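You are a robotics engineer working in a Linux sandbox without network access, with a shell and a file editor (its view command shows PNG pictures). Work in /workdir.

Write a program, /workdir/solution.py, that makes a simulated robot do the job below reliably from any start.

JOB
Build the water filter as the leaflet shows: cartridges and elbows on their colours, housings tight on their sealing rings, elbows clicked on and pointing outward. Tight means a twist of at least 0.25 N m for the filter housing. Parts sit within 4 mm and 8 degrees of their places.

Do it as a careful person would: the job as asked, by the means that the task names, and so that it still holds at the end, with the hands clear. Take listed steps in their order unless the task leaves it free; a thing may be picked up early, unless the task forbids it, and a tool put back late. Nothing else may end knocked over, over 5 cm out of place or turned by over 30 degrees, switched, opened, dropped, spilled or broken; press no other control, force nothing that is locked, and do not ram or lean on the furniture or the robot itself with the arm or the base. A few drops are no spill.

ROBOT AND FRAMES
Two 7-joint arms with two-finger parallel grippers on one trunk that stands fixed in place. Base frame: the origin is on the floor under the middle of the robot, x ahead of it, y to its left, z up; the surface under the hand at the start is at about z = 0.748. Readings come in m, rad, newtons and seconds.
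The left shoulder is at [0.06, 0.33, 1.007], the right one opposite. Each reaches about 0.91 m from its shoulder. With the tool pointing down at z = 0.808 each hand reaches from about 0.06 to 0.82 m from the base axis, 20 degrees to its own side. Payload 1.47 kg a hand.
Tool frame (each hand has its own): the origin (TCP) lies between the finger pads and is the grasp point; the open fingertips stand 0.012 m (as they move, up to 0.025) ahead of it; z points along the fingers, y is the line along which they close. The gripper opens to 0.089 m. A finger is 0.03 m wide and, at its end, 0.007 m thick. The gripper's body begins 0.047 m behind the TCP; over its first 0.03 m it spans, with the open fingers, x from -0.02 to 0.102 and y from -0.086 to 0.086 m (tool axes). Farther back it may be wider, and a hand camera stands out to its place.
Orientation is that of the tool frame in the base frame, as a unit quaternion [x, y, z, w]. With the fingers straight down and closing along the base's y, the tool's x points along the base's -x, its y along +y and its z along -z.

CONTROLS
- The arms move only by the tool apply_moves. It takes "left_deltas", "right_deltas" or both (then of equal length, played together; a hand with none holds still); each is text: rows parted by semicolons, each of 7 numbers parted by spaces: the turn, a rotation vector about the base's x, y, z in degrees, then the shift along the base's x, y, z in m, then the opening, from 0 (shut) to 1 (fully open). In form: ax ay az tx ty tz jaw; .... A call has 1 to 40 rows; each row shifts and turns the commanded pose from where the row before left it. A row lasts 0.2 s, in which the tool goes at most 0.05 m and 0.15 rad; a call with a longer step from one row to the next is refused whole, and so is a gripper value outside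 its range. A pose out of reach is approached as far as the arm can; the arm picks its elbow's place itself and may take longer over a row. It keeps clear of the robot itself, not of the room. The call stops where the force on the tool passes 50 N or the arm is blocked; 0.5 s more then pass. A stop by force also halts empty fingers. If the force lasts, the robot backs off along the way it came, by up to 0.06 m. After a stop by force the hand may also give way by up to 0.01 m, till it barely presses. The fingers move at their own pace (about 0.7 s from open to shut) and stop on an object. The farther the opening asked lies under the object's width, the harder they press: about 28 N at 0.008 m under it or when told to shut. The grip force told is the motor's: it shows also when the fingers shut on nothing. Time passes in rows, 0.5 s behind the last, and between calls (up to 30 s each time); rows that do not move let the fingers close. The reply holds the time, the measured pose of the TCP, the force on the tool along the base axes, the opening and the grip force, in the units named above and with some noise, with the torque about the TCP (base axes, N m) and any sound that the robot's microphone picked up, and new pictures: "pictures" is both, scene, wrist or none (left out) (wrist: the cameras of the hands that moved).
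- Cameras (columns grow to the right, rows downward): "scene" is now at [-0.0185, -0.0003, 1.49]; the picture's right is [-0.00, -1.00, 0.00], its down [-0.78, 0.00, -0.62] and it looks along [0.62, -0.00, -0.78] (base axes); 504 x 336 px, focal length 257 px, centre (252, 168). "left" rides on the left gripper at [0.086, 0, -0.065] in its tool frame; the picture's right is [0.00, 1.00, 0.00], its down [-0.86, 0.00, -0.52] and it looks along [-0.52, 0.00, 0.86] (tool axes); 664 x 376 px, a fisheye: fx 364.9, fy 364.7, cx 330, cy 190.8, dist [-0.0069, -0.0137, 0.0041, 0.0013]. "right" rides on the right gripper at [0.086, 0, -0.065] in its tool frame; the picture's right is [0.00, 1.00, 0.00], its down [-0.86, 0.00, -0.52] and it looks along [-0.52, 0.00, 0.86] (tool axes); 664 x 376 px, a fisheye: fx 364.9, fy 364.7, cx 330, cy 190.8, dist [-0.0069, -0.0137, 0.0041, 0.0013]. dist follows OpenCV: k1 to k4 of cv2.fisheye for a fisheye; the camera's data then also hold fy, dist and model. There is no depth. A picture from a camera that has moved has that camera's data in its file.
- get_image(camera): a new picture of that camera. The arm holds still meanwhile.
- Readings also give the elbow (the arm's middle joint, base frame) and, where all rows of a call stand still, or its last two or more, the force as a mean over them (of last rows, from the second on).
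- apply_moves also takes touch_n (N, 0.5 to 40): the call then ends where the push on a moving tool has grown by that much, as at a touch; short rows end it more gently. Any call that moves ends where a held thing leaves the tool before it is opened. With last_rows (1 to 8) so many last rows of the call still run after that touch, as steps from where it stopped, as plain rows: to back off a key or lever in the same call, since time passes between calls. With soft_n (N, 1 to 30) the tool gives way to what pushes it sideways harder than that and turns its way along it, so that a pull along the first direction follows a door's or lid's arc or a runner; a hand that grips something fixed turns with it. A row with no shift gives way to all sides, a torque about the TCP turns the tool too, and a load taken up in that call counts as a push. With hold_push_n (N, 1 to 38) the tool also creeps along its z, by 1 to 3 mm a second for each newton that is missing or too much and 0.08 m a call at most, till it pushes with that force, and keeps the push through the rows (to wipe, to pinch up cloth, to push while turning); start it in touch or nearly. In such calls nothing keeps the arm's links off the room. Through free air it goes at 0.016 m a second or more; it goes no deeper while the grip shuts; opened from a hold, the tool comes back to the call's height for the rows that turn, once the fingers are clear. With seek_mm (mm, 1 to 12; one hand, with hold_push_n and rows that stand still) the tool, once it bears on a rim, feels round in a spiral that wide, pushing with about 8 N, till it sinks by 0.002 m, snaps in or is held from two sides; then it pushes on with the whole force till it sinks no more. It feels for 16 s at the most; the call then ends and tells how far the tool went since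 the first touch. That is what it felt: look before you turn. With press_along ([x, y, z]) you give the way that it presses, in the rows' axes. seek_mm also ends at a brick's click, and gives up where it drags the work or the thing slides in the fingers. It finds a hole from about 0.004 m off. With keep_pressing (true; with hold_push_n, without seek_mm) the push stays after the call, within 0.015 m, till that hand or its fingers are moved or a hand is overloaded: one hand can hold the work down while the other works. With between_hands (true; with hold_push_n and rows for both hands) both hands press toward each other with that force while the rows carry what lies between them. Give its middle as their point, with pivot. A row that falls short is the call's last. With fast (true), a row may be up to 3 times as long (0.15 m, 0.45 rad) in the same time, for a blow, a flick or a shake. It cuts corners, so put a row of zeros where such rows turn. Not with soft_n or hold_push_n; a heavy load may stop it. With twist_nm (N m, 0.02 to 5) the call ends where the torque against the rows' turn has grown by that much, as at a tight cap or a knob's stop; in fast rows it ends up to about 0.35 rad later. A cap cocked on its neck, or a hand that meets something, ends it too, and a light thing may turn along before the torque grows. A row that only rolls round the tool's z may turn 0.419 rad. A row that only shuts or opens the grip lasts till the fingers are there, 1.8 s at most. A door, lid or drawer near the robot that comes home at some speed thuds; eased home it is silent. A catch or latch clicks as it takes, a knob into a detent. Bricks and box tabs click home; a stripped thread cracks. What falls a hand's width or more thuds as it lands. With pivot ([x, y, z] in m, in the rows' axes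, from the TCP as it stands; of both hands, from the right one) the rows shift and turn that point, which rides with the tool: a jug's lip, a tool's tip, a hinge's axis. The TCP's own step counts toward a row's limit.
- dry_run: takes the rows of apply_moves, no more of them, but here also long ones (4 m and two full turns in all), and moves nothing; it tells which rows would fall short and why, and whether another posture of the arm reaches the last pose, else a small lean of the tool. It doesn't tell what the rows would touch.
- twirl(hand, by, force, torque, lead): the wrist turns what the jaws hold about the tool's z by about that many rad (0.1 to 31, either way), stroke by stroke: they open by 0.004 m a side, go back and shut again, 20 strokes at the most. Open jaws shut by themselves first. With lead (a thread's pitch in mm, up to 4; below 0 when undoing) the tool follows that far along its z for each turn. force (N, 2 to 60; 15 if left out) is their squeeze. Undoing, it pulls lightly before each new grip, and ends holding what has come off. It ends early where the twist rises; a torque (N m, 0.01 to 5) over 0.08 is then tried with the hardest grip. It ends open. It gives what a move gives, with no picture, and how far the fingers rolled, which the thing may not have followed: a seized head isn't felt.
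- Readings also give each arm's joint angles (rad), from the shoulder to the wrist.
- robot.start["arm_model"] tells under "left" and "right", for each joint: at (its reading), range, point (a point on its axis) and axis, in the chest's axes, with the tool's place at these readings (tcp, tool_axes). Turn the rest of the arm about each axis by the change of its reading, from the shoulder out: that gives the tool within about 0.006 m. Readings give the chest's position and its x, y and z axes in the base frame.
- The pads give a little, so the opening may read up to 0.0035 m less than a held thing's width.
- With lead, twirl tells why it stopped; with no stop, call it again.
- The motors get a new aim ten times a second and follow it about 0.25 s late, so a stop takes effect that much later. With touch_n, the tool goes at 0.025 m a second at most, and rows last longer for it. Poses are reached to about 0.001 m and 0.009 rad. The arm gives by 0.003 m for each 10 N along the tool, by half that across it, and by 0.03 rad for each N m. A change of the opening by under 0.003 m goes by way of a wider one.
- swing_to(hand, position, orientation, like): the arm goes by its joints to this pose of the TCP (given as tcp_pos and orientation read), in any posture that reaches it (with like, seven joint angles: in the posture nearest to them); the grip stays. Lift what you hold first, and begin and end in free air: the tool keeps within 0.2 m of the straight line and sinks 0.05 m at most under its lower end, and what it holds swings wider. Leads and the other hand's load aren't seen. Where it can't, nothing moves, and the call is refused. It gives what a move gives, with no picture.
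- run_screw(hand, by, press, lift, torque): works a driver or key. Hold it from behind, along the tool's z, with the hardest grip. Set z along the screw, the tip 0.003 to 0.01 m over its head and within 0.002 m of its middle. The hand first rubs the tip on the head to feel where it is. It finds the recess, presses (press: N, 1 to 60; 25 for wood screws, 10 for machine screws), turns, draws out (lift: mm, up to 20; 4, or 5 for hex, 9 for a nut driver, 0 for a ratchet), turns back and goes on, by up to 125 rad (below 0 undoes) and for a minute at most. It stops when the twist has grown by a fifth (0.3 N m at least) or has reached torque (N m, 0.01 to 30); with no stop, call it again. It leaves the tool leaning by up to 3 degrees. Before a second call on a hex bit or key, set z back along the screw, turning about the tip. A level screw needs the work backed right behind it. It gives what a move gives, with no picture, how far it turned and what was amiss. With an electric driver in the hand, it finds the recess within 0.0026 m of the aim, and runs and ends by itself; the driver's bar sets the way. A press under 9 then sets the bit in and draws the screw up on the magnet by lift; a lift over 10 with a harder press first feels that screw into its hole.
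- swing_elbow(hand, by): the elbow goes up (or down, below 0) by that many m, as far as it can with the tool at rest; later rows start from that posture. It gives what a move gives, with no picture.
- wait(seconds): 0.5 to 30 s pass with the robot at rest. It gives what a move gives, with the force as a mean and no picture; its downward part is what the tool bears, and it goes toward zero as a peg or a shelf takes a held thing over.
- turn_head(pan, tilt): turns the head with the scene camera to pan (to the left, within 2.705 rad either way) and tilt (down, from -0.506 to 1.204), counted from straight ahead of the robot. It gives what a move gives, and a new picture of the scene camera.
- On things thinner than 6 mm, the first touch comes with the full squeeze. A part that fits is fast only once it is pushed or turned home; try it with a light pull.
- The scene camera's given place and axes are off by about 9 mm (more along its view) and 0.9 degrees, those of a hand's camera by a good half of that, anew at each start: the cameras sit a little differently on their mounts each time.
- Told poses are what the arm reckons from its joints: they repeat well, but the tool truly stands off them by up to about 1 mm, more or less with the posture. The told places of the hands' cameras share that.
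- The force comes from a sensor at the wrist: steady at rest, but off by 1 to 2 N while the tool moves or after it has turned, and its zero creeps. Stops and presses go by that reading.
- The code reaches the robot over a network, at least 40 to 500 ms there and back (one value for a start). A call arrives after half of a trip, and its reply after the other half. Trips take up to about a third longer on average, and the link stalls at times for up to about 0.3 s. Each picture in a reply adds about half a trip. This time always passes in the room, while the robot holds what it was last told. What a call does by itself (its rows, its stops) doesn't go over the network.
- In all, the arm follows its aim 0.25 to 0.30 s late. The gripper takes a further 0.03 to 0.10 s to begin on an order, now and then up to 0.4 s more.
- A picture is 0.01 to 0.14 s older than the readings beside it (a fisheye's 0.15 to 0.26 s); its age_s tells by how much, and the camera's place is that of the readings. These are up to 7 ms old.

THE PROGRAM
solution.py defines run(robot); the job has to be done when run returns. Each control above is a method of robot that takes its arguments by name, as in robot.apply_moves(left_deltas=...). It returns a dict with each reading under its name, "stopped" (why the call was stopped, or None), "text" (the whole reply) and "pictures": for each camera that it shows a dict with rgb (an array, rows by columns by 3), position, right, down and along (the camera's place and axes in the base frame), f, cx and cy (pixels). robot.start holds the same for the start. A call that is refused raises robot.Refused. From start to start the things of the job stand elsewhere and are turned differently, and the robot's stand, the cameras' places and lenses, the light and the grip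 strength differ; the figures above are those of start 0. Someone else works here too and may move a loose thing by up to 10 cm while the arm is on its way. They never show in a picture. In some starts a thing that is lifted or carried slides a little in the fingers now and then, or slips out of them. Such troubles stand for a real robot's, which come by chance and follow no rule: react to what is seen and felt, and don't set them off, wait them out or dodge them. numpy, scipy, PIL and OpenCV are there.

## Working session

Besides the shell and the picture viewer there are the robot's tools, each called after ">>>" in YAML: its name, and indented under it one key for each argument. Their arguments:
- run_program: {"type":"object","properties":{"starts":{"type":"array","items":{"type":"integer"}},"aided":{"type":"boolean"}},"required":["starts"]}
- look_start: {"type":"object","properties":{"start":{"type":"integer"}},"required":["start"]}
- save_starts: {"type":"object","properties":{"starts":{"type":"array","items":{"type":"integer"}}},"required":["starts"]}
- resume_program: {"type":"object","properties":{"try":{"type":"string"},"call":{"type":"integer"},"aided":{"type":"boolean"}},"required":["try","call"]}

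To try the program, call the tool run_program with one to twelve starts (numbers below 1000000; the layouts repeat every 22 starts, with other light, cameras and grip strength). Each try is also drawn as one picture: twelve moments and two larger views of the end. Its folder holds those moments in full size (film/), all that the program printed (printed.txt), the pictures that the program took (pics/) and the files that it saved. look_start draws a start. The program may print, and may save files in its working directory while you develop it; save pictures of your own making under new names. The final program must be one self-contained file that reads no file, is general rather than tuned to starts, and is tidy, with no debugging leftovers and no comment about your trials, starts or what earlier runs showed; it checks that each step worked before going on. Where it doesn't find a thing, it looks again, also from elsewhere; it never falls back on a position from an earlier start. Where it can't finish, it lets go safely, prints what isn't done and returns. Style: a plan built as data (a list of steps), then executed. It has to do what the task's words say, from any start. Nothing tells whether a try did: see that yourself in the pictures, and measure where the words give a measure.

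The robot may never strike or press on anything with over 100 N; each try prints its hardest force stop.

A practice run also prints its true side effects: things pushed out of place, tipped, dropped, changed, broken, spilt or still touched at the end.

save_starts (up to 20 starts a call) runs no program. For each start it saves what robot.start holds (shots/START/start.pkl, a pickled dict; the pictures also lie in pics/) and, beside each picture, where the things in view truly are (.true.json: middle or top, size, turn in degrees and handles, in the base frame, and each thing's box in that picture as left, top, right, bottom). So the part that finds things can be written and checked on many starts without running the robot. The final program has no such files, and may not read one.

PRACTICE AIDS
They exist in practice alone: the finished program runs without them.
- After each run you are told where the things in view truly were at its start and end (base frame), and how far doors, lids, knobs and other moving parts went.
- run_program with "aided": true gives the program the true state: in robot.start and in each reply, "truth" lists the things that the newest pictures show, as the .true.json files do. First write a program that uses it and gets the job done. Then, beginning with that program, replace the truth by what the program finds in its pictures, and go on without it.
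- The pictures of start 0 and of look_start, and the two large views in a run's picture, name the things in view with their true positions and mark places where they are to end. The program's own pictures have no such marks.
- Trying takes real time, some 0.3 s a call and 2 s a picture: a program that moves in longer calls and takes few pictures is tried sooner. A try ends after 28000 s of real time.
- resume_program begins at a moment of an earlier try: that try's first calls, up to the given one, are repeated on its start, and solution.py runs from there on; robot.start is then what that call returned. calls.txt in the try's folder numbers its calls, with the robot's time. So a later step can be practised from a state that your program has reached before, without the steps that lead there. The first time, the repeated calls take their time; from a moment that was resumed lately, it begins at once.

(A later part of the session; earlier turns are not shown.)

```bash
cd /workdir; wc -l src/*; cat src/60_scene.py
```

```text
  166 src/10_geometry.py
   47 src/15_dev.py
  173 src/20_shapes.py
  206 src/30_vision.py
  159 src/40_search.py
  195 src/50_arm.py
  190 src/60_scene.py
  152 src/70_routes.py
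  338 src/80_handling.py
  238 src/85_fitting.py
   78 src/90_plan.py
 1942 total


# ---------------------------------------------------------------------------
# What is known of the workplace
# ---------------------------------------------------------------------------

TABLE_HEIGHT = 0.748
BASE_TOP = TABLE_HEIGHT + BOARD_HEIGHT + BASE_HEIGHT
WORKPLACE = ((0.2, 1.05), (-0.7, 0.75))


@dataclass(eq=False)
class Part:
    name: str
    kind: Kind
    colour: str
    shade: float = 0.0          # log(brightness / white), to tell grey parts apart
    frame: np.ndarray = None    # where it was last seen
    known: bool = False         # whether it is still there
    seat: np.ndarray = None     # its pose on the base, once it is there

    @property
    def middle(self):
        return carry(self.frame, Z * self.kind.height / 2)


class Scene:
    def __init__(self, parts):
        self.parts = parts
        self.base = self.board = self.leaflet = self.table = None
        self.base_known = False
        self.misses = []        # poses at which a close look did not show what was expected

    def move_base(self, frame):
        self.base, self.base_known = levelled(frame, BASE_TOP), True
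        for part in self.parts:
            if part.seat is not None:
                part.frame = self.base @ part.seat

    def hiders(self, without=None):
        """The solids that block the view; without is a part, or the kind of the base."""
        things = [(kind, frame) for kind, frame in ((BASE, self.base), (LEAFLET, self.leaflet))
                  if frame is not None and kind is not without]
        things += [(part.kind, part.frame) for part in self.parts if part.known and part is not without]
        return [solid.moved(frame) for kind, frame in things for solid in kind.shape.solids]

    def ground(self):
        return [box((0.15, 2), (-2, 2), (0, TABLE_HEIGHT)), BOARD.solids[0].moved(self.board)]

    def obstacles(self, without=None):
        solids = self.hiders(without)
        solids += [rail.moved(self.board) for rail in BOARD.solids[1:] if self.board is not None]
        return solids + [tube(part.kind.radius, 0, part.kind.height).moved(part.frame)
                         for part in self.parts
                         if part.known and part.kind is HOUSING and part is not without]

    def floor(self, xs, ys):
        """A grid of the points on which things can rest, with z = 0 beyond the table."""
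        points = grid(xs, ys)
        for solid in (self.table, BOARD.solids[0].moved(self.board),
                      BASE.shape.solids[0].moved(self.base)):
            level = solid.frame[2, 3]
            points[solid.distance(points * (1, 1, 0) + Z * level) < 0, 2] = level + solid.half[2]
        return points

    def free_spots(self, part, count=3):
        """Level places with room round them, in front of the robot where both hands reach."""
        floor = self.floor((0.28, 0.62), (-0.34, 0.34))
        heights = floor[..., 2]
        level = ndimage.maximum_filter(heights, 31, mode="constant", cval=9) == heights
        points = floor[level & (ndimage.minimum_filter(heights, 31) == heights) & (heights > 0)]
        room = distance_to(self.obstacles(part), points + 0.01 * Z)
        merit = np.minimum(room, 0.14) - 0.2 * length(points[:, :2] - (0.4, 0))
        spots = []
        for index in np.argsort(-merit):
            if room[index] > 0.065 and all(length(points[index] - spot) > 0.1 for spot in spots):
                spots.append(points[index])
        return spots[:count]

    def resting_poses(self, part):
        """The poses in which a part can be set down: on a free spot, or a ring on its rack."""
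        spots = self.free_spots(part)
        if part.kind is RING:
            return [shift(spot) for spot in spots] + [
                shift(slot) for slot in carry(self.board, RACK)
                if distance_to(self.hiders(part), slot) > 0.04]
        return [shift(spot) @ turn(Z * angle) @ rest for spot in spots for rest, angles in part.kind.rests
                for angle in (turns(60) if len(angles) > 1 else angles)]

    def times_missed(self, kind, frame):
        return sum(kind.mismatch(frame, miss) < 0.006 for miss in self.misses)

    def find_base(self, views):
        floor = grid(*WORKPLACE) + Z * (TABLE_HEIGHT + BOARD_HEIGHT)
        rated = best_first(found for colour in ("blue", "bluish")
                           for found in search(BASE, colour, views, floor, count=5))
        log("base", np.array([r[0] for r in rated]))  # DEV
        if not rated or rated[0][0] < BASE.seen:
            raise Setback("the filter base was not seen")
        self.move_base(rated[0][1])

    def find_fixtures(self, views):
        floor = grid(*WORKPLACE) + Z * TABLE_HEIGHT
        table, board = patch("wood", views, floor), patch("green", views, floor + Z * BOARD_HEIGHT)
        leaflets = search(LEAFLET, "paper", views, floor, self.hiders(LEAFLET), 3)
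        if table is None or board is None or not leaflets or leaflets[0][0] < LEAFLET.seen:
            raise Setback("the table, the board or the leaflet was not seen")
        self.table, self.leaflet = slab(table, 0.04), leaflets[0][1]
        frame = slab(board, 0).frame
        _, self.board = refine(BOARD, frame @ turn(Z * np.pi * (frame[0, 1] < 0)), views,
                               (0.01, 0.01, 1e-5, 1e-5, 1e-5, 0.05), reaches=(12, 8, 4, 2))

    def review(self, views):
        """Give up the place of each loose part that the views should show there but do not."""
        for part in self.parts:
            if part.known and part.seat is None:
                hiders, core = self.hiders(part), carry(part.frame, part.kind.core)
                showing = [view for view in nearest_views(views, part.middle, hiders)
                           if view.shows(core, hiders).all() and length(view.eye - part.middle) < 0.48]
                if showing:
                    colour = IN_POOR_LIGHT.get(part.colour, part.colour)
                    score, _ = rate(part.kind, colour, part.frame, showing, hiders)
                    log("review", part.name, score)  # DEV
                    part.known = score > 0.7 * part.kind.seen

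    def find_parts(self, views, region=WORKPLACE):
        """Look in the views for every part whose place is not known, the large ones first.

        A second pass allows for poor light and for parts that lean on something."""
        for lenient in (False, True):
            lost = sorted((part for part in self.parts if not part.known),
                          key=lambda part: (-part.kind.height, part.colour))
            for _, alike in itertools.groupby(lost, lambda part: (part.kind, part.colour)):
                self.find_alike(list(alike), views, self.floor(*region), lenient)

    def find_alike(self, parts, views, floor, lenient):
        kind, colour, hiders = parts[0].kind, parts[0].colour, self.hiders()
        found = search(kind, IN_POOR_LIGHT.get(colour, colour) if lenient else colour, views, floor,
                       hiders, 4 + 2 * len(parts), lenient)
        found = [(score - 0.08 * max(0, self.times_missed(kind, frame) - 1), frame)
                 for score, frame in found]
        frames, taken = [], list(hiders)
        for score, frame in best_first(found):
            free = np.median(distance_to(taken, carry(frame, kind.core))) > 0.001
            if score > kind.seen and free and len(frames) < len(parts):
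                frames.append(frame)
                taken.append(tube(kind.radius + 0.005, -0.02, kind.height + 0.02).moved(frame))
                log("found", colour, kind.name, score, frame[:3, 3], frame[:3, 2], lenient, truth_error(parts[0], frame))  # DEV
        shades = [shade_of(views, carry(frame, kind.core), hiders) for frame in frames]
        misfit = np.subtract.outer([part.shade for part in parts], shades) ** 2
        for which, where in zip(*linear_sum_assignment(misfit)):
            parts[which].frame, parts[which].known = frames[where], True


MOUNT_SPREAD = (0.004, 0.004, 0.007, 0.007, 0.007, 0.007)


def fit_fingers(camera, views):
    """Learn a camera's mount from the fingers, which alone stay sharp in the mean of its views."""
    mean = copy.copy(views[0])
    mean.image = np.mean([view.image for view in views], axis=0)
    fingers = Sight(mean, finger_outline(mean.width), lambda x: inverse(CAMERA @ nudge(x[:6])),
                    masked=False)
    starts = itertools.product((-0.006, 0, 0.006), (-0.006, 0, 0.006), (-0.009, 0, 0.009))
    mount, _ = max((align([fingers], MOUNT_SPREAD, (20, 14, 8, 4, 2), (*start, 0, 0, 0))
                    for start in starts), key=lambda fit: fit[1])
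    camera.mount = nudge(mount)
    for view in views:
        view.set_camera(camera)
    return fingers, mount


def calibrate(camera, views, base):
    """Refine a camera's mount and learn its white on the base, whose pose is returned."""
    fingers, mount = fit_fingers(camera, views)
    sights = [Sight(view, BASE.shape,
                    lambda x, view=view: inverse(view.told @ nudge(x[:6])) @ base @ nudge(x[6:]))
              for view in views]
    x, score = align([fingers, *sights], MOUNT_SPREAD + (0.01, 0.01, 0.0005, 1e-4, 1e-4, 0.05),
                     (12, 8, 6, 4, 3, 2), np.r_[mount, np.zeros(6)])
    log("calibrate", mount * 1000, x * 1000, score)  # DEV
    base, camera.mount = base @ nudge(x[6:]), nudge(x[:6])
    spots = carry(base, WHITE_SPOTS)
    whites = np.vstack([sample(view.image, view.project(spots))[view.shows(spots)] for view in views])
    if score < 0.6 or len(whites) == 0:
        raise Setback("the filter base did not fit the pictures")
    camera.white = np.median(whites, axis=0)
    for view in views:
        view.set_camera(camera)
    return base
```

```bash
cd /workdir; cat src/70_routes.py
```

```text
# ---------------------------------------------------------------------------
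# Choosing grasps, and routes on which a part is set down and taken anew
# ---------------------------------------------------------------------------

SLACK = 0.01        # how much wider than a part the fingers open
HOVER = 0.045       # how far above a grasp the hand stops to look
REGRASP_COST = 2.0


@dataclass(eq=False)
class Grasp:
    """A pinch across a part's axis, with the fingers tilted against that axis."""
    tool: np.ndarray    # the tool's pose in the part's frame
    width: float
    fitting: bool       # whether the part can be fitted on the base when held like this
    cost: float


def pinch(width, tilt, on_part, on_pad, fitting, spin=0.0, cost=0.0):
    """The grasp that brings a point of the part to (x, distance from the tip) of the pads."""
    pad = np.array([on_pad[0], 0, fingertip(width) - on_pad[1]])
    tool = shift(on_part) @ turn(Z * spin) @ DOWN @ turn(Y * tilt) @ shift(-pad)
    return Grasp(tool, width, fitting, cost)


def pinches(width, heights, depth, steepest, spin=0.0, aside=0.0, cost=0.0):
    """Grasps of all tilts. The steep ones reach only depth past the axis, for a lying part."""
    grasps = []
    for tilt in turns(15, -135, 136):
        cos, sin = np.cos(tilt), abs(np.sin(tilt))
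        over = max(0, 0.016 * abs(cos) + 0.014 * sin - depth) * (abs(tilt) > 40 * DEG)
        grasps.append(pinch(width, tilt, (aside, 0, np.interp(cos, (-0.5, 0.5), heights)),
                            (over * np.sign(tilt) * cos, 0.014 - over * sin),
                            sin < np.sin(steepest), spin, cost))
    return grasps


def elbow_grasps():
    """An elbow is pinched by its cheeks, or between its back and the tip of its spout.

    To be fitted, it is held by its cheeks with the spout toward the camera."""
    for side, (height, cost) in itertools.product((0, np.pi), ((0.024, 0), (0.029, 1))):
        yield from pinches(0.02, [height] * 2, 0.008, 0 if side else 31 * DEG, side, 0, cost)
        for spin in (80 * DEG, 100 * DEG):
            yield from pinches(0.028, [height] * 2, 0.008, 0, side + spin, 0.004, cost + 0.5)


SKIMMING = [pinch(0.059, tilt, Z * 0.002, (-0.011 * np.sign(tilt), 0), True, cost=3 + 30 * abs(tilt))
            for tilt in turns(6, -6, 7)]    # with the very fingertips, for a ring that lies flat
GRASPS = {
    ELBOW: list(elbow_grasps()),
    RING: [pinch(0.059, tilt, Z * RING.height / 2, (0.015 * tilt, 0.0075 - 0.009 * abs(tilt)), True)
           for tilt in turns(15, -15, 16)] + SKIMMING,
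    CARTRIDGE: pinches(0.0345, (0.02, 0.06), 0.0155, 46 * DEG),
    HOUSING: pinches(0.059, (0.025, 0.081), 0.02, 31 * DEG),
}
SCREWING_GRASPS = [pinch(0.059, tilt, Z * 0.084, (0, 0.014), True, cost=abs(tilt))
                   for tilt in turns(5, -25, 26)]


def backed(tools, distance):
    """The poses moved upward by that distance, as nearly as the gap between the fingers lets."""
    closing = tools[..., :3, 1]
    result = tools.copy()
    result[..., :3, 3] += distance * unit(Z - closing * closing[..., 2:])
    return result


def effort(hand, tools, width, rise, scene, part):
    """The cost of coming down from rise above each of the poses and gripping that width there."""
    stages = [backed(tools, distance) for distance in np.linspace(0, rise, 3 if rise else 1)]
    costs = np.max([hand.strain(stage) for stage in stages], axis=0)
    spheres = hand_spheres(width + SLACK, width)
    for solids, weight in ((scene.ground(), 0), (scene.obstacles(part), 3)):
        left = np.isfinite(costs)
        gaps = np.min([hand.clearance(stage[left], spheres, solids) for stage in stages], axis=0)
        costs[left] += np.where(gaps > 0.0003, weight * np.exp(-np.abs(gaps) / 0.006), np.inf)
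    return costs


class Station:
    """A pose of a part, with the best tool pose and its cost for each hand and grasp."""

    def __init__(self, hands, grasps, scene, part, frame, rise=HOVER):
        self.frame = frame  # DEV
        spins = np.array([turn(Z * spin) for spin in turns(10 if part.kind.round else 360)])
        tools = frame @ spins @ np.array([grasp.tool for grasp in grasps])[:, None]
        widths = np.array([grasp.width for grasp in grasps])
        costs = np.zeros((len(hands), *tools.shape[:2]))
        for (index, hand), width in itertools.product(enumerate(hands), set(widths)):
            alike = widths == width
            costs[index, alike] = effort(hand, tools[alike].reshape(-1, 4, 4), width, rise,
                                         scene, part).reshape(-1, len(spins))
        self.costs = costs.min(2) + [grasp.cost for grasp in grasps]
        self.tools = tools[np.arange(len(grasps)), costs.argmin(2)]


@dataclass
class Leg:
    """One carry of a part: the tool's poses where it is taken and where it is left."""
    hand: Hand
    grasp: Grasp
    start: np.ndarray
    end: np.ndarray
    last: bool


def stopovers(hands, grasps, scene, part, away=0.0):
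    """The stations at which a part can be set down, at least that far from where it is."""
    return [Station(hands, grasps, scene, part, frame) for frame in scene.resting_poses(part)
            if length(carry(frame, Z * part.kind.height / 2) - part.middle) >= away]


def first_leg(hands, scene, part, goals, rise):
    """The first leg of the cheapest route to one of the goals; with none, to any free spot."""
    grasps = GRASPS[part.kind]
    start = Station(hands, grasps, scene, part, part.frame)
    ends = [Station(hands, grasps, scene, part, goal, rise) for goal in goals]
    unfit = np.where([grasp.fitting for grasp in grasps], 0, np.inf)
    direct = onward = [end.costs + unfit for end in ends]
    if not goals or np.min(start.costs + direct) > 2 * REGRASP_COST:
        stops = stopovers(hands, grasps, scene, part, 0 if goals else 0.06)
        ends += stops
        onward = direct or [stop.costs for stop in stops]
        for _ in range(3 * bool(goals)):
            best = np.min(onward, axis=0)
            onward = direct + [stop.costs + REGRASP_COST + np.min(stop.costs + best) for stop in stops]
    totals = np.array([start.costs + costs for costs in onward])
    if not np.isfinite(totals).any():
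        return None
    end, hand, grasp = np.unravel_index(totals.argmin(), totals.shape)
    log("leg", part.name, hands[hand].side, "tilt", round(np.arctan2(grasps[grasp].tool[2, 0], -grasps[grasp].tool[2, 2]) / DEG), "w", grasps[grasp].width, "cost", start.costs[hand, grasp], ends[end].costs[hand, grasp], totals.min(), "to", ends[end].frame[:3, 3], ends[end].frame[:3, 2], end < len(goals))  # DEV
    return Leg(hands[hand], grasps[grasp], start.tools[hand, grasp], ends[end].tools[hand, grasp],
               end < len(goals))


def best_stroke(hands, scene, part, frame):
    """The hand, its first pose and the angle of a long and easy clockwise stroke on a housing."""
    strokes = []
    for hand, grasp in itertools.product(hands, SCREWING_GRASPS):
        tools = np.array([frame @ turn(Z * spin) @ grasp.tool for spin in turns(10)])
        costs = effort(hand, tools, grasp.width, HOVER, scene, part) + grasp.cost
        for count in range(4, 19, 2):
            worst = np.max([np.roll(costs, back) for back in range(count + 1)], axis=0)
            strokes.append((-worst.min() - 6 / count, hand, tools[worst.argmin()], count * 10 * DEG))
    merit, *stroke = best_first(strokes)[0]
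    log("stroke", merit, stroke[0].side, angle_between(stroke[1][:3, 2], -Z) / DEG, stroke[2] / DEG)  # DEV
    if np.isinf(merit):
        raise Setback(f"no hand can turn the {part.name}")
    return stroke
```

```bash
cd /workdir; cat src/80_handling.py
```

```text
# ---------------------------------------------------------------------------
# Looking round, taking parts, carrying them and setting them down
# ---------------------------------------------------------------------------

TRAVEL_HEIGHT = 0.875       # whatever travels stays above the tallest loose part
LOOKING_DOWN = turn(-Y * 31 * DEG) @ DOWN
SURVEYS = [{"left": [(0.48, 0.36), (0.72, 0.36), (0.72, 0.12), (0.48, 0.12)],
            "right": [(0.48, -0.32), (0.72, -0.32), (0.72, -0.08), (0.48, -0.08)]},
           {"left": [(0.38, 0.48), (0.6, 0.5), (0.8, 0.46), (0.79, 0.22), (0.6, 0.2), (0.38, 0.16)],
            "right": [(0.38, -0.44), (0.6, -0.46), (0.8, -0.42), (0.79, -0.14), (0.6, -0.04),
                      (0.38, -0.14)]}]
CLOSE = (8, 5, 3, 2)        # how far, in pixels, edges are looked for in a close view
MADE_OUT, CONFIRMED, BEYOND_DOUBT = 0.4, 0.52, 0.66     # ratings of a fit in a close view
RING_PINCHES = (0.058, 0.063, 0.0575)   # light, and twice: a hard or one-sided pinch tips a ring
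# Doubts about a pose: along three axes, then about them.
SURVEYED = (0.003, 0.003, 0.001, 0.015, 0.015, 0.15)
IN_HAND = {ELBOW: (0.002, 0.0007, 0.002, 0.02, 0.06, 0.1),
           RING: (0.002, 0.0007, 0.003, 0.15, 0.15, 0.001),
           CARTRIDGE: (0.002, 0.001, 0.002, 0.01, 0.04, 0.001),
           HOUSING: (0.002, 0.001, 0.002, 0.01, 0.04, 0.001)}


def viewpoint(point, axes, distance):
    """The tool pose with those axes whose camera looks at the point from that distance."""
    return shift(point) @ axes @ shift(-carry(CAMERA, Z * distance))


class Handler:
    """Works with one hand at a time; the other waits at its parking place."""

    def __init__(self, robot, parts):
        self.hands = [Hand(robot, side) for side in ("left", "right")]
        self.scene = Scene(parts)
        self.hand = self.hands[1]
        self.held = None                        # the part in the hand
        self.in_hand = self.as_gripped = None   # its pose in the tool's frame, now and at first
        self.surveys = itertools.cycle(SURVEYS)
        self.random = np.random.default_rng(0)

    def use(self, hand):
        if hand is not self.hand:
            self.travel(self.hand.parking)
            self.hand = hand

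    def spheres(self):
        spheres = hand_spheres(max(self.hand.opening, self.hand.width))
        if self.held is None:
            return spheres
        kind = self.held.kind
        rims = np.vstack([circle(kind.radius, z, gap=1) for z in np.linspace(0, kind.height, 4)])
        return np.vstack([spheres, np.c_[carry(self.in_hand, rims[:, :3]), np.zeros(len(rims))]])

    def lowest(self, tool):
        spheres = self.spheres()
        return np.min(carry(tool, spheres[:, :3])[:, 2] - spheres[:, 3])

    def cross(self, goal):
        """Go up, across at the lowest height that is clear, and down to the goal."""
        hand, spheres, solids = self.hand, self.spheres(), self.scene.obstacles(self.held)
        for level in np.arange(TRAVEL_HEIGHT, 1.06, 0.02):
            stations = [hand.within_reach(shift(Z * max(0, level - self.lowest(tool))) @ tool)
                        for tool in (hand.tool, goal)]
            across = np.array(stations + hand.path(stations, 0.5))
            if hand.clearance(across, spheres, solids).min() > 0.012:
                return hand.go(*stations, goal)
        raise Setback("no clear way was found for the hand")

    def unknot(self):
        with contextlib.suppress(FellShort):
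            self.cross(self.hand.open_air)
        if self.hand.tool[2, 3] > self.hand.open_air[2, 3] - 0.05:
            self.hand.unknot()

    def travel(self, goal):
        """Cross to the goal; an arm that falls short of it tries again from an easy posture."""
        with contextlib.suppress(FellShort):
            return self.cross(goal)
        self.unknot()
        try:
            return self.cross(goal)
        except FellShort:
            self.hand.shunned.append(goal)
            raise

    def look_from(self, tool):
        if self.held is None:
            self.hand.opening = FULL_OPENING
        with contextlib.suppress(FellShort):
            self.travel(self.hand.within_reach(tool))
        return self.hand.look()

    def look_down(self, places, height=0.42):
        return [self.look_from(viewpoint((x, y, TABLE_HEIGHT), LOOKING_DOWN, height))
                for x, y in places]

    def varied(self, places):
        return np.array(places) + self.random.uniform(-0.025, 0.025, 2)

    def look_round(self, point):
        return self.look_down(self.varied(point[:2] + [(-0.06, -0.07), (-0.06, 0.07)]), 0.34)

    def get_to_know(self):
        """Look over the table with both hands, learn their cameras and find everything."""
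        scene, views, survey = self.scene, [], next(self.surveys)
        for hand in self.hands:
            hand.unwind()
        for hand in self.hands:
            self.use(hand)
            own = self.look_down(survey[hand.side])
            if not views:
                fit_fingers(hand.camera, own)
                scene.find_base(own)
            slanted = (turn(-Z * 20 * DEG * hand.sign) @ turn(-Y * 15 * DEG)
                       @ turn(-Z * 110 * DEG * hand.sign) @ DOWN)
            own.append(self.look_from(viewpoint(scene.base[:3, 3] + Y * 0.05 * hand.sign, slanted, 0.27)))
            scene.move_base(calibrate(hand.camera, own, scene.base))
            views += own
        scene.find_fixtures(views)
        scene.find_parts(views)
        self.search_table()

    def search_table(self):
        """Look all over the table for the parts whose place is not known."""
        scene, views = self.scene, []
        for survey in reversed(SURVEYS):
            for hand in sorted(self.hands, key=lambda hand: hand is not self.hand):
                if all(part.known for part in scene.parts):
                    return
                self.use(hand)
                views += self.look_down(self.varied(survey[hand.side]))
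                scene.review(views)
                scene.find_parts(views)

    def find_lost(self):
        """Look for each part that has left its place: nearby first, then all over the table."""
        scene = self.scene
        for part in scene.parts:
            if part.known or part.frame is None:
                continue
            x, y = part.middle[:2]
            self.use(self.hands[int(y < 0)] if abs(y) > 0.1 else self.hand)
            views = self.look_round(part.middle)
            scene.review(views)
            scene.find_parts(views, ((x - 0.17, x + 0.17), (y - 0.2, y + 0.2)))
            if not part.known:
                part.frame = None
                self.search_table()

    def fit_closely(self, part, frame, view, spread, tries=32):
        """The rating and pose of a part near a frame in a close view."""
        return rate(part.kind, part.colour if part.kind is RING else None, frame, [view],
                    self.scene.hiders(part), spread, reaches=CLOSE, tries=tries)

    def confirm(self, part, view):
        """Refine a part's pose in a close view; returns whether the view shows it there."""
        score, frame = self.fit_closely(part, part.frame, view, SURVEYED)
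        log("confirm", part.name, score, 1000 * (frame[:3, 3] - part.frame[:3, 3]), turn_between(part.frame, frame) / DEG, truth_error(part, frame))  # DEV
        shown = score > (MADE_OUT if self.scene.times_missed(part.kind, frame) else CONFIRMED)
        if shown:
            part.frame = frame
        return shown

    def missed(self, part, tool, how):
        """Note that a part was not as expected for a grasp; returns the setback."""
        part.known = part.seat is not None
        self.scene.misses.append(part.frame)
        self.hand.shunned.append(tool)
        return Setback(f"the {part.name} {how}")

    def take(self, part, leg):
        self.use(leg.hand)
        hand, grasp = self.hand, leg.grasp
        if hand.knotted:
            self.unknot()
        part.frame, hand.opening = leg.start @ inverse(grasp.tool), grasp.width + SLACK
        self.travel(backed(leg.start, HOVER))
        if not self.confirm(part, hand.look()):
            raise self.missed(part, leg.start, "was not seen where it was expected")
        goal = part.frame @ grasp.tool
        if length((goal - leg.start)[:3, 3]) > 0.007 or apart(goal, leg.start) > 0.018:
            raise Setback(f"the {part.name} stood otherwise than thought")
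        self.reach_round(part, shift(Z * 0.005 * (grasp in SKIMMING)) @ goal)
        if grasp in SKIMMING:
            self.skim(shift(-Z * 0.008) @ goal, grasp.width)
        for opening in RING_PINCHES if part.kind is RING else [0]:
            hand.grip(opening)
        if abs(hand.width - grasp.width) > 0.004:
            self.open_and_back_off(grasp.width)
            raise self.missed(part, goal, "did not have its width between the fingers")
        self.held = part
        self.in_hand = self.as_gripped = inverse(hand.tool) @ part.frame

    def reach_round(self, part, goal):
        self.hand.feel(goal, 5, 0.005)
        if apart(self.hand.tool, goal) > 0.003:
            self.back_off()
            raise self.missed(part, goal, "did not let the fingers get round it")

    def skim(self, deepest, width):
        """Feel for the floor, and rise so that the fingertips just miss it as they shut."""
        hand = self.hand
        hand.opening = width + 0.7 * SLACK
        if hand.feel(deepest, 1.5, 0.001):
            log("floor", hand.tool[2, 3] - fingertip(hand.width))  # DEV
            hand.play([shift(Z * (fingertip(width) - fingertip(hand.width) + 0.0002)) @ hand.aim] * 3)

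    def inspect(self):
        """Measure how the part sits in the hand; returns the view."""
        hand, part = self.hand, self.held
        if not hand.gripping:
            raise Setback(f"the {part.name} is no longer between the fingers")
        view = hand.look()
        frame, closing = hand.tool @ self.as_gripped, hand.tool[:3, 1]
        front = unit(np.cross(closing, frame[:3, 2]))
        pads = pose(np.c_[front, closing, np.cross(front, closing)], carry(hand.tool, 0.013 * Z))
        for slide, least in ((1, MADE_OUT), (3, CONFIRMED)):
            score, fitted = refine(part.kind.shape, frame, [view], slide * np.array(IN_HAND[part.kind]),
                                   reaches=CLOSE, pivot=pads, tries=120 * slide)
            change = inverse(hand.tool) @ fitted @ inverse(self.as_gripped)  # DEV
            log("inspect", part.name, score, 1000 * change[:3, 3], turn_between(pose(), change) / DEG, truth_error(part, fitted))  # DEV
            if score > least:
                part.frame, self.in_hand = fitted, inverse(hand.tool) @ fitted
                return view
        raise Setback(f"the {part.name} was not made out between the fingers")

    def tool_for(self, goal):
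        """The tool pose that brings the held part to the goal; a round one keeps its spin."""
        frame, kind = self.hand.tool @ self.in_hand, self.held.kind
        if kind is CARTRIDGE and frame[:3, 2] @ goal[:3, 2] < 0:
            goal = goal @ upside_down(kind.height)
        if kind.round:
            tip = unit(np.cross(frame[:3, 2], goal[:3, 2])) * angle_between(frame[:3, 2], goal[:3, 2])
            goal = pose((turn(tip) @ frame)[:3, :3], goal[:3, 3])
        tool, solids = goal @ inverse(self.in_hand), self.scene.obstacles(self.held) + self.scene.ground()
        if self.hand.clearance(tool[None], hand_spheres(self.hand.width), solids)[0] < -0.003:
            raise Setback(f"the {self.held.name} sits too far askew in the fingers")
        return tool

    def back_off(self):
        self.hand.go(self.hand.within_reach(backed(self.hand.tool, HOVER)), pace=0.5)

    def open_and_back_off(self, width):
        self.hand.grip(width + SLACK)
        self.back_off()

    def let_go(self):
        part, width = self.held, self.hand.width
        part.frame, self.held = self.hand.tool @ self.in_hand, None
        if abs(part.frame[2, 2]) < 0.5:     # what can roll first comes to rest between the fingers
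            self.hand.grip(width + 0.4 * SLACK, rows=7)
        self.open_and_back_off(width)

    def set_down(self, goal, looking=True):
        hand, part, tool = self.hand, self.held, goal @ inverse(self.in_hand)
        self.travel(backed(tool, 0.025))
        if looking:
            self.inspect()
            tool = shift(-Z * 0.008) @ self.tool_for(shift(Z * 0.008) @ goal)
            hand.go(shift(Z * 0.008) @ tool, within=0.006)
        hand.feel(shift(-Z * 0.02) @ tool, 2.5, 0.0015)
        part.known = looking and apart(hand.tool, tool) < 0.006
        self.let_go()
        part.frame = shift(Z * (goal - part.frame)[2, 3]) @ part.frame
        self.find_lost()

    def put_aside(self):
        """Set the held part down on a free spot: so that it rests there, or else as it is held."""
        hand, part = self.hand, self.held
        grasp = Grasp(inverse(self.in_hand), hand.width, False, 0)
        stops = stopovers([hand], [grasp], self.scene, part)
        if not stops:
            raise Setback(f"no place was found to set the {part.name} down")
        stop = min(stops, key=lambda stop: stop.costs[0, 0])
        tool = stop.tools[0, 0]
        if np.isinf(stop.costs[0, 0]):
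            tool = shift(self.scene.free_spots(part)[0] - Z * self.lowest(DOWN)) @ DOWN
        self.set_down(tool @ self.in_hand, looking=False)

    def fetch(self, part, goals, rise):
        """Bring the part to rise above one of the goals, held so that it can be fitted."""
        for _ in range(6):
            if not part.known:
                raise Setback(f"the {part.name} was lost from sight")
            leg = first_leg(self.hands, self.scene, part, goals, rise)
            if leg is None:
                self.make_room(part)
                continue
            self.take(part, leg)
            if leg.last:
                return self.travel(backed(leg.end, rise))
            self.set_down(leg.end @ inverse(leg.grasp.tool))
        raise Setback(f"no way was found to bring the {part.name} to the base")

    def make_room(self, part):
        """Move the nearest loose neighbour of a part out of the way; with none, look again."""
        loose = [(length(other.middle - part.middle), other) for other in self.scene.parts
                 if other.known and other.seat is None and other is not part]
        for distance, other in reversed(best_first(loose)):
            leg = distance < 0.08 + other.kind.height and first_leg(self.hands, self.scene, other, [], 0)
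            if leg:
                self.take(other, leg)
                return self.set_down(leg.end @ inverse(leg.grasp.tool))
        part.known = False
        raise Setback(f"the {part.name} cannot be gripped where it is")

    def choose(self, name, place):
        """The part of that name that sits on a place of the base, or else the nearest loose one."""
        alike = [part for part in self.scene.parts if part.name == name
                 and (part.seat is None or apart(part.seat, place) < 0.02)]
        if not any(part.known for part in alike):
            self.search_table()
        if not any(part.known for part in alike):
            raise Setback(f"no {name} was found")
        return min((part for part in alike if part.known),
                   key=lambda part: length(part.middle[:2] - (self.scene.base @ place)[:2, 3]))

    def empty_hand(self):
        hand, part = self.hand, self.held
        if part is not None and part.seat is not None:
            self.let_go()
        elif part is not None and not hand.gripping:
            part.frame, part.known, self.held = hand.tool @ self.in_hand, False, None
            self.back_off()
        elif part is not None:
            self.put_aside()

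    def recover(self):
        """Get the hand empty, and find again whatever is not where it was thought."""
        if not self.scene.base_known and (self.held is None or self.held.seat is None):
            self.scene.find_base(self.look_round(self.scene.base[:3, 3]))
        self.empty_hand()
        self.find_lost()

    def withdraw(self):
        self.empty_hand()
        self.travel(self.hand.parking)
```

```bash
cd /workdir; cat src/85_fitting.py src/90_plan.py
```

```text
# ---------------------------------------------------------------------------
# Fitting the parts on the base
# ---------------------------------------------------------------------------

# Heights of a part's lower end above the top of the base: where it is home, where it meets
# the rim of its seat, and where it is brought to.
HOME = {ELBOW: 0.0025, RING: 0.0, CARTRIDGE: 0.0005, HOUSING: 0.0045}
RIM = {ELBOW: 0.017, RING: 0.0175, CARTRIDGE: 0.0236, HOUSING: 0.0175}
ABOVE = {ELBOW: 0.032, RING: 0.036, CARTRIDGE: 0.038, HOUSING: 0.096}
ON_BOARD = (0.004, 0.004, 0.001, 0.004, 0.004, 0.02)
SEATED = (0.001, 0.001, 0.001, 0.01, 0.01, 0.1)
ASKEW = (0.003, 0.003, 0.006, 0.2, 0.2, 0.2)
TIPPED = (0.0004, 0.0004, 0.0007, 0.08, 0.08, 0.001)
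PITCH = 0.004
RUNNING = (0.06, 0.15)              # the turn of a row, and the twist in N m that ends a stroke
TIGHTENING = (0.6, 0.015, 0.38)     # the same, after the angle of the whole stroke


def seat_of(kind, place):
    return place @ shift(Z * HOME[kind])


def screwed(tool, axis, angle):
    """The pose after following a housing's thread clockwise by that angle."""
    return shift(-Z * PITCH * angle / (2 * np.pi)) @ turn_about(axis, -Z * angle) @ tool


class Fitter(Handler):
    def sight_base(self, view):
        """Refine the base's pose in a close view; returns it as that view shows it."""
        scene = self.scene
        score, frame = refine(BASE.shape, scene.base, [view], ON_BOARD, scene.hiders(BASE), CLOSE,
                              tries=12)
        t = true_of("base", frame[:3, 3])  # DEV
        log("sight base", score, 1000 * (frame[:3, 3] - scene.base[:3, 3]), turn_between(scene.base, frame) / DEG, t and f"TRUE err {np.round(1000 * (frame[:3, 3] - t['centre'] - 0.006 * Z), 1)} {t['centre']} {t['yaw']}")  # DEV
        scene.base_known = score > MADE_OUT
        if not scene.base_known:
            raise Setback("the filter base was not seen where it was expected")
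        scene.move_base(frame)
        return frame

    def bring(self, part, place):
        kind = part.kind
        goals = [self.scene.base @ place @ shift(Z * (HOME[kind] + 0.008))]
        if kind is CARTRIDGE:
            goals.append(goals[0] @ upside_down(kind.height))
        self.fetch(part, goals, ABOVE[kind] - HOME[kind] - 0.008)

    def line_up(self, place, height):
        """Bring the held part to that height over a place, as pictures that hold both show them.

        Returns the tool pose at which the part would be level with the top of the base."""
        for _ in range(3):
            seat = self.sight_base(self.inspect()) @ place
            tool = self.tool_for(levelled(seat, seat[2, 3] + height))
            way = apart(self.hand.tool, tool)
            log("line up", 1000 * (tool[:3, 3] - self.hand.tool[:3, 3]))  # DEV
            self.hand.go(tool, pace=0.3, within=0.002)
            if way < 0.004:
                break
        return shift(-Z * height) @ tool

    def ease_over(self, bottom):
        """Dip a ring past the rim of its neck; if the rim tips it, move the raised side off the rim."""
        hand = self.hand
        for dip in (0.001, 0.003):
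            hand.feel(shift(Z * (RIM[RING] - dip)) @ bottom, 3, 0.0015)
            before = hand.tool @ self.in_hand
            _, after = self.fit_closely(self.held, before, hand.look(), TIPPED)
            self.in_hand, raised = inverse(hand.tool) @ after, (before - after)[:3, 2] * (1, 1, 0)
            log("ease", _, raised / DEG, truth_error(self.held, after))  # DEV
            if length(raised) > 2 * DEG:
                aside = shift(0.0015 * unit(raised))
                hand.play([aside @ hand.aim] * 3)
                bottom = aside @ bottom
        return bottom

    def lower(self, place):
        """Lower the held part until it bears, feeling for the opening if it meets the rim."""
        hand, part = self.hand, self.held
        rim = RIM[part.kind]
        for _ in range(2):
            bottom = self.line_up(place, rim + 0.004)
            if part.kind is RING:
                bottom = self.ease_over(bottom)
            hand.feel(bottom, 3, 0.0015)
            log("lowered", part.name, hand.tool[2, 3] - bottom[2, 3])  # DEV
            if hand.tool[2, 3] - bottom[2, 3] > rim - 0.003 and part.kind is not RING:
                hand.press([hand.aim] * 3, 5, seek_mm=4)
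                log("sought", part.name, hand.tool[2, 3] - bottom[2, 3])  # DEV
            if hand.tool[2, 3] - bottom[2, 3] < rim - 0.002:
                return
            hand.go(shift(Z * 0.008) @ hand.aim)
        raise Setback(f"the {part.name} did not go over the rim of its seat")

    def examine(self, part, place):
        """Find the pose of a part that was let go on its place: home, unless another fits better."""
        view, kind = self.hand.look(), part.kind
        base = self.sight_base(view)
        home = base @ seat_of(kind, place)
        score, frame = self.fit_closely(part, home, view, SEATED)
        first, rival = score, [0.]  # DEV
        if score < BEYOND_DOUBT:
            guesses = [(shift(Z * rise) @ home, ASKEW, 120) for rise in (0.005, 0.011)]
            guesses += [(part.frame, ASKEW, 60)]
            guesses += [(home @ turn(Z * spin), SEATED, 8) for spin in turns(24, 24) if not kind.round]
            rival = best_first(self.fit_closely(part, guess, view, spread, tries)
                               for guess, spread, tries in guesses)[0]
            if rival[0] > score + 0.12:
                score, frame = rival
        part.frame = self.scene.base @ inverse(base) @ frame
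        part.known = score > CONFIRMED or part.seat is not None
        off = inverse(home) @ frame  # DEV
        log("VERIFY", part.name, first, rival[0], 1000 * off[:3, 3], turn_between(pose(), off) / DEG, truth_error(part, frame))  # DEV

    def is_home(self, part, place):
        home = self.scene.base @ seat_of(part.kind, place)
        off = inverse(home) @ either_way(part.kind, part.frame, home)
        angle = angle_between(off[:3, 2], Z) if part.kind.round else length(turn_between(pose(), off))
        return part.known and length(off[:3, 3]) < 0.0035 and angle < 6 * DEG

    def accept(self, part, place):
        if not self.is_home(part, place):
            raise Setback(f"the {part.name} was not seen home on its place")
        part.seat = seat_of(part.kind, place)

    def slip_on(self, part, place):
        """Put a ring round its neck, or a cartridge on its post."""
        if not self.is_home(part, place):
            self.bring(part, place)
            self.lower(place)
            self.let_go()
            self.examine(part, place)
        self.accept(part, place)

    def leg_in_place(self, part):
        leg = first_leg(self.hands, self.scene, part, [part.frame], 0)
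        if leg is None or not leg.last:
            raise Setback(f"the {part.name} cannot be gripped on its place")
        return leg

    def click_on(self, part, place):
        """Press an elbow on its spigot, try it with a light pull and swivel it outward."""
        if part.seat is None:
            self.bring(part, place)
            self.lower(place)
        else:
            self.take(part, self.leg_in_place(part))
        hand, part.seat = self.hand, None
        for force in (15, 20, 26):
            hand.press([hand.aim] * 10, force)
            if "snap" in hand.heard:
                break
        pressed = hand.tool
        for _ in range(2):      # the first ends as the push is taken off
            hand.feel(shift(Z * 0.006) @ pressed, 2.5, 0.0006)
        log("pulled", hand.tool[2, 3] - pressed[2, 3])  # DEV
        if hand.tool[2, 3] > pressed[2, 3] + 0.004:
            raise Setback(f"the {part.name} came off at a light pull")
        part.seat = seat_of(ELBOW, place)
        hand.play([pressed] * 2)
        for _ in range(3):
            seat = self.sight_base(self.inspect()) @ place
            angle = turn_between(hand.tool @ self.in_hand, seat)[2]
            if abs(angle) < 2.5 * DEG:
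                break
            hand.play(hand.path([hand.aim, turn_about(seat[:3, 3], Z * angle) @ hand.aim], 0.3))
        self.let_go()
        self.examine(part, place)
        self.accept(part, place)

    def look_over(self, part, place):
        """See that an elbow still sits right after the work beside it, and else set it right."""
        leg = self.leg_in_place(part)
        self.use(leg.hand)
        self.hand.opening = leg.grasp.width + SLACK
        self.travel(backed(leg.start, HOVER))
        self.examine(part, place)
        if not self.is_home(part, place):
            self.click_on(part, place)

    def screw_on(self, part, place):
        """Put a housing over its cartridge and screw it down on the ring."""
        if part.seat is None:
            self.bring(part, place)
            bottom = self.line_up(place, ABOVE[HOUSING] - 0.002)
            if self.hand.feel(shift(Z * (RIM[HOUSING] + 0.006)) @ bottom, 4, 0.005):
                raise Setback(f"the {part.name} met something on its way over the cartridge")
            self.lower(place)
            self.let_go()
            part.seat = seat_of(HOUSING, place)
        self.turn_until_tight(part, place)
        self.examine(part, place)
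        self.accept(part, place)

    def turn_until_tight(self, part, place):
        """Run a housing down stroke by stroke, then tighten it slowly with a new grip."""
        before = self.scene.base
        hand, first, sweep = best_stroke(self.hands, self.scene, part, before @ part.seat)
        self.use(hand)
        hand.opening = 2 * HOUSING.radius + SLACK
        self.travel(backed(first, HOVER))
        self.sight_base(hand.look())
        first, axis = self.scene.base @ inverse(before) @ first, (self.scene.base @ place)[:3, 3]
        self.reach_round(part, first)
        turned, stops = 0, 0
        while stops < 2 and turned < 7 * np.pi:
            angle, tight, drift = self.stroke(first, axis, *(TIGHTENING if stops else (sweep, *RUNNING)))
            stops, turned = (stops + 1) * tight, turned + max(angle, 0.3)
            first, axis = shift(drift) @ first, axis + drift
            hand.play([screwed(first, axis, back)
                       for back in np.linspace(angle, 0, int(abs(angle) / 0.11) + 2)])
        log("turned", turned / DEG)  # DEV
        self.back_off()
        if stops < 2:
            raise self.missed(part, first, "turned without getting tight")

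    def stroke(self, first, axis, sweep, step, twist):
        """Grip, turn clockwise about an upright axis and open.

        Returns the angle, whether the twist was reached, and how far off the true axis was felt."""
        hand, loose = self.hand, self.hand.opening
        hand.go(first)
        try:
            hand.grip(0)
            start = hand.tool
            stopped = hand.press([screwed(first, axis, angle) for angle in np.arange(step, sweep, step)],
                                 4, twist_nm=twist)
            end = hand.tool
        finally:
            hand.grip(loose)
        angle = sweep / 2 - turn_between(screwed(start, axis, sweep / 2), end)[2]
        miss = (end - screwed(start, axis, angle))[:3, 3] * (1, 1, 0)
        drift = (miss - np.cross(Z, miss) / np.tan(angle / 2)) / 2 if angle > 0.65 else 0 * miss
        log("stroke", angle / DEG, 1000 * drift)  # DEV
        return angle, "torque" in (stopped or ""), np.clip(drift, -0.002, 0.002)


# ---------------------------------------------------------------------------
# The plan, in the leaflet's order, and its execution
# ---------------------------------------------------------------------------

ATTEMPTS = 10


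@dataclass
class Step:
    skill: object
    part: str           # parts of the same name can stand in for each other
    place: np.ndarray
    where: str

    def __str__(self):
        return f"{self.skill.__name__.replace('_', ' ')} the {self.part} at the {self.where}"

    def carry_out(self, worker):
        DEV["watch"] = self.part.split()[-1]  # DEV
        worker.recover()
        self.skill(worker, worker.choose(self.part, self.place), self.place)


def list_parts():
    return [Part("red elbow", ELBOW, "red"), Part("blue elbow", ELBOW, "blue"),
            Part("white cartridge", CARTRIDGE, "grey", -0.2),
            Part("black cartridge", CARTRIDGE, "grey", -1.7),
            Part("blue cartridge", CARTRIDGE, "blue"),
            *(Part("ring", RING, "dark line") for _ in NECKS),
            *(Part("housing", HOUSING, "pale") for _ in NECKS)]


def make_plan():
    def for_elbows(skill):
        return [Step(skill, f"{colour} elbow", place, f"{colour} spigot")
                for colour, place in SPIGOTS.items()]

    def for_necks(skill, part, colours=NECKS):
        return [Step(skill, part.format(colour), NECKS[colour], f"{colour} neck") for colour in colours]

    return (for_elbows(Fitter.click_on)
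            + for_necks(Fitter.slip_on, "ring")
            + for_necks(Fitter.slip_on, "{} cartridge")
            + for_necks(Fitter.screw_on, "housing", ("black", "white", "blue"))
            + for_elbows(Fitter.look_over))


def attempt(label, action, *arguments):
    """Try an action until it works or the attempts are used up; returns whether it worked."""
    log("=====", label)  # DEV
    for _ in range(ATTEMPTS):
        try:
            action(*arguments)
            return True
        except Setback as setback:
            print(f"{label}: {setback}")
            log("SETBACK", setback)  # DEV
    return False


def run(robot):
    robot = Spy(robot)  # DEV
    worker, plan, undone = Fitter(robot, list_parts()), make_plan(), []
    DEV["worker"] = worker  # DEV
    if "RESUME" in globals(): dev_restore(worker, RESUME); worker.get_to_know = lambda: 0; plan = plan[RESUME["step"] + globals().get("SKIP", 0):]  # DEV
    ready = attempt("look over the table", worker.get_to_know)
    for step in plan:
        DEV["step"] = len(make_plan()) - len(plan) + [s is step for s in plan].index(True)  # DEV
        possible = ready and all(other.where != step.where for other in undone)
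        if not (possible and attempt(step, step.carry_out, worker)):
            undone.append(step)
    attempt("withdraw", worker.withdraw)
    for step in undone:
        print(f"Not done: {step}")
    if not undone:
        print("The water filter is built.")
```

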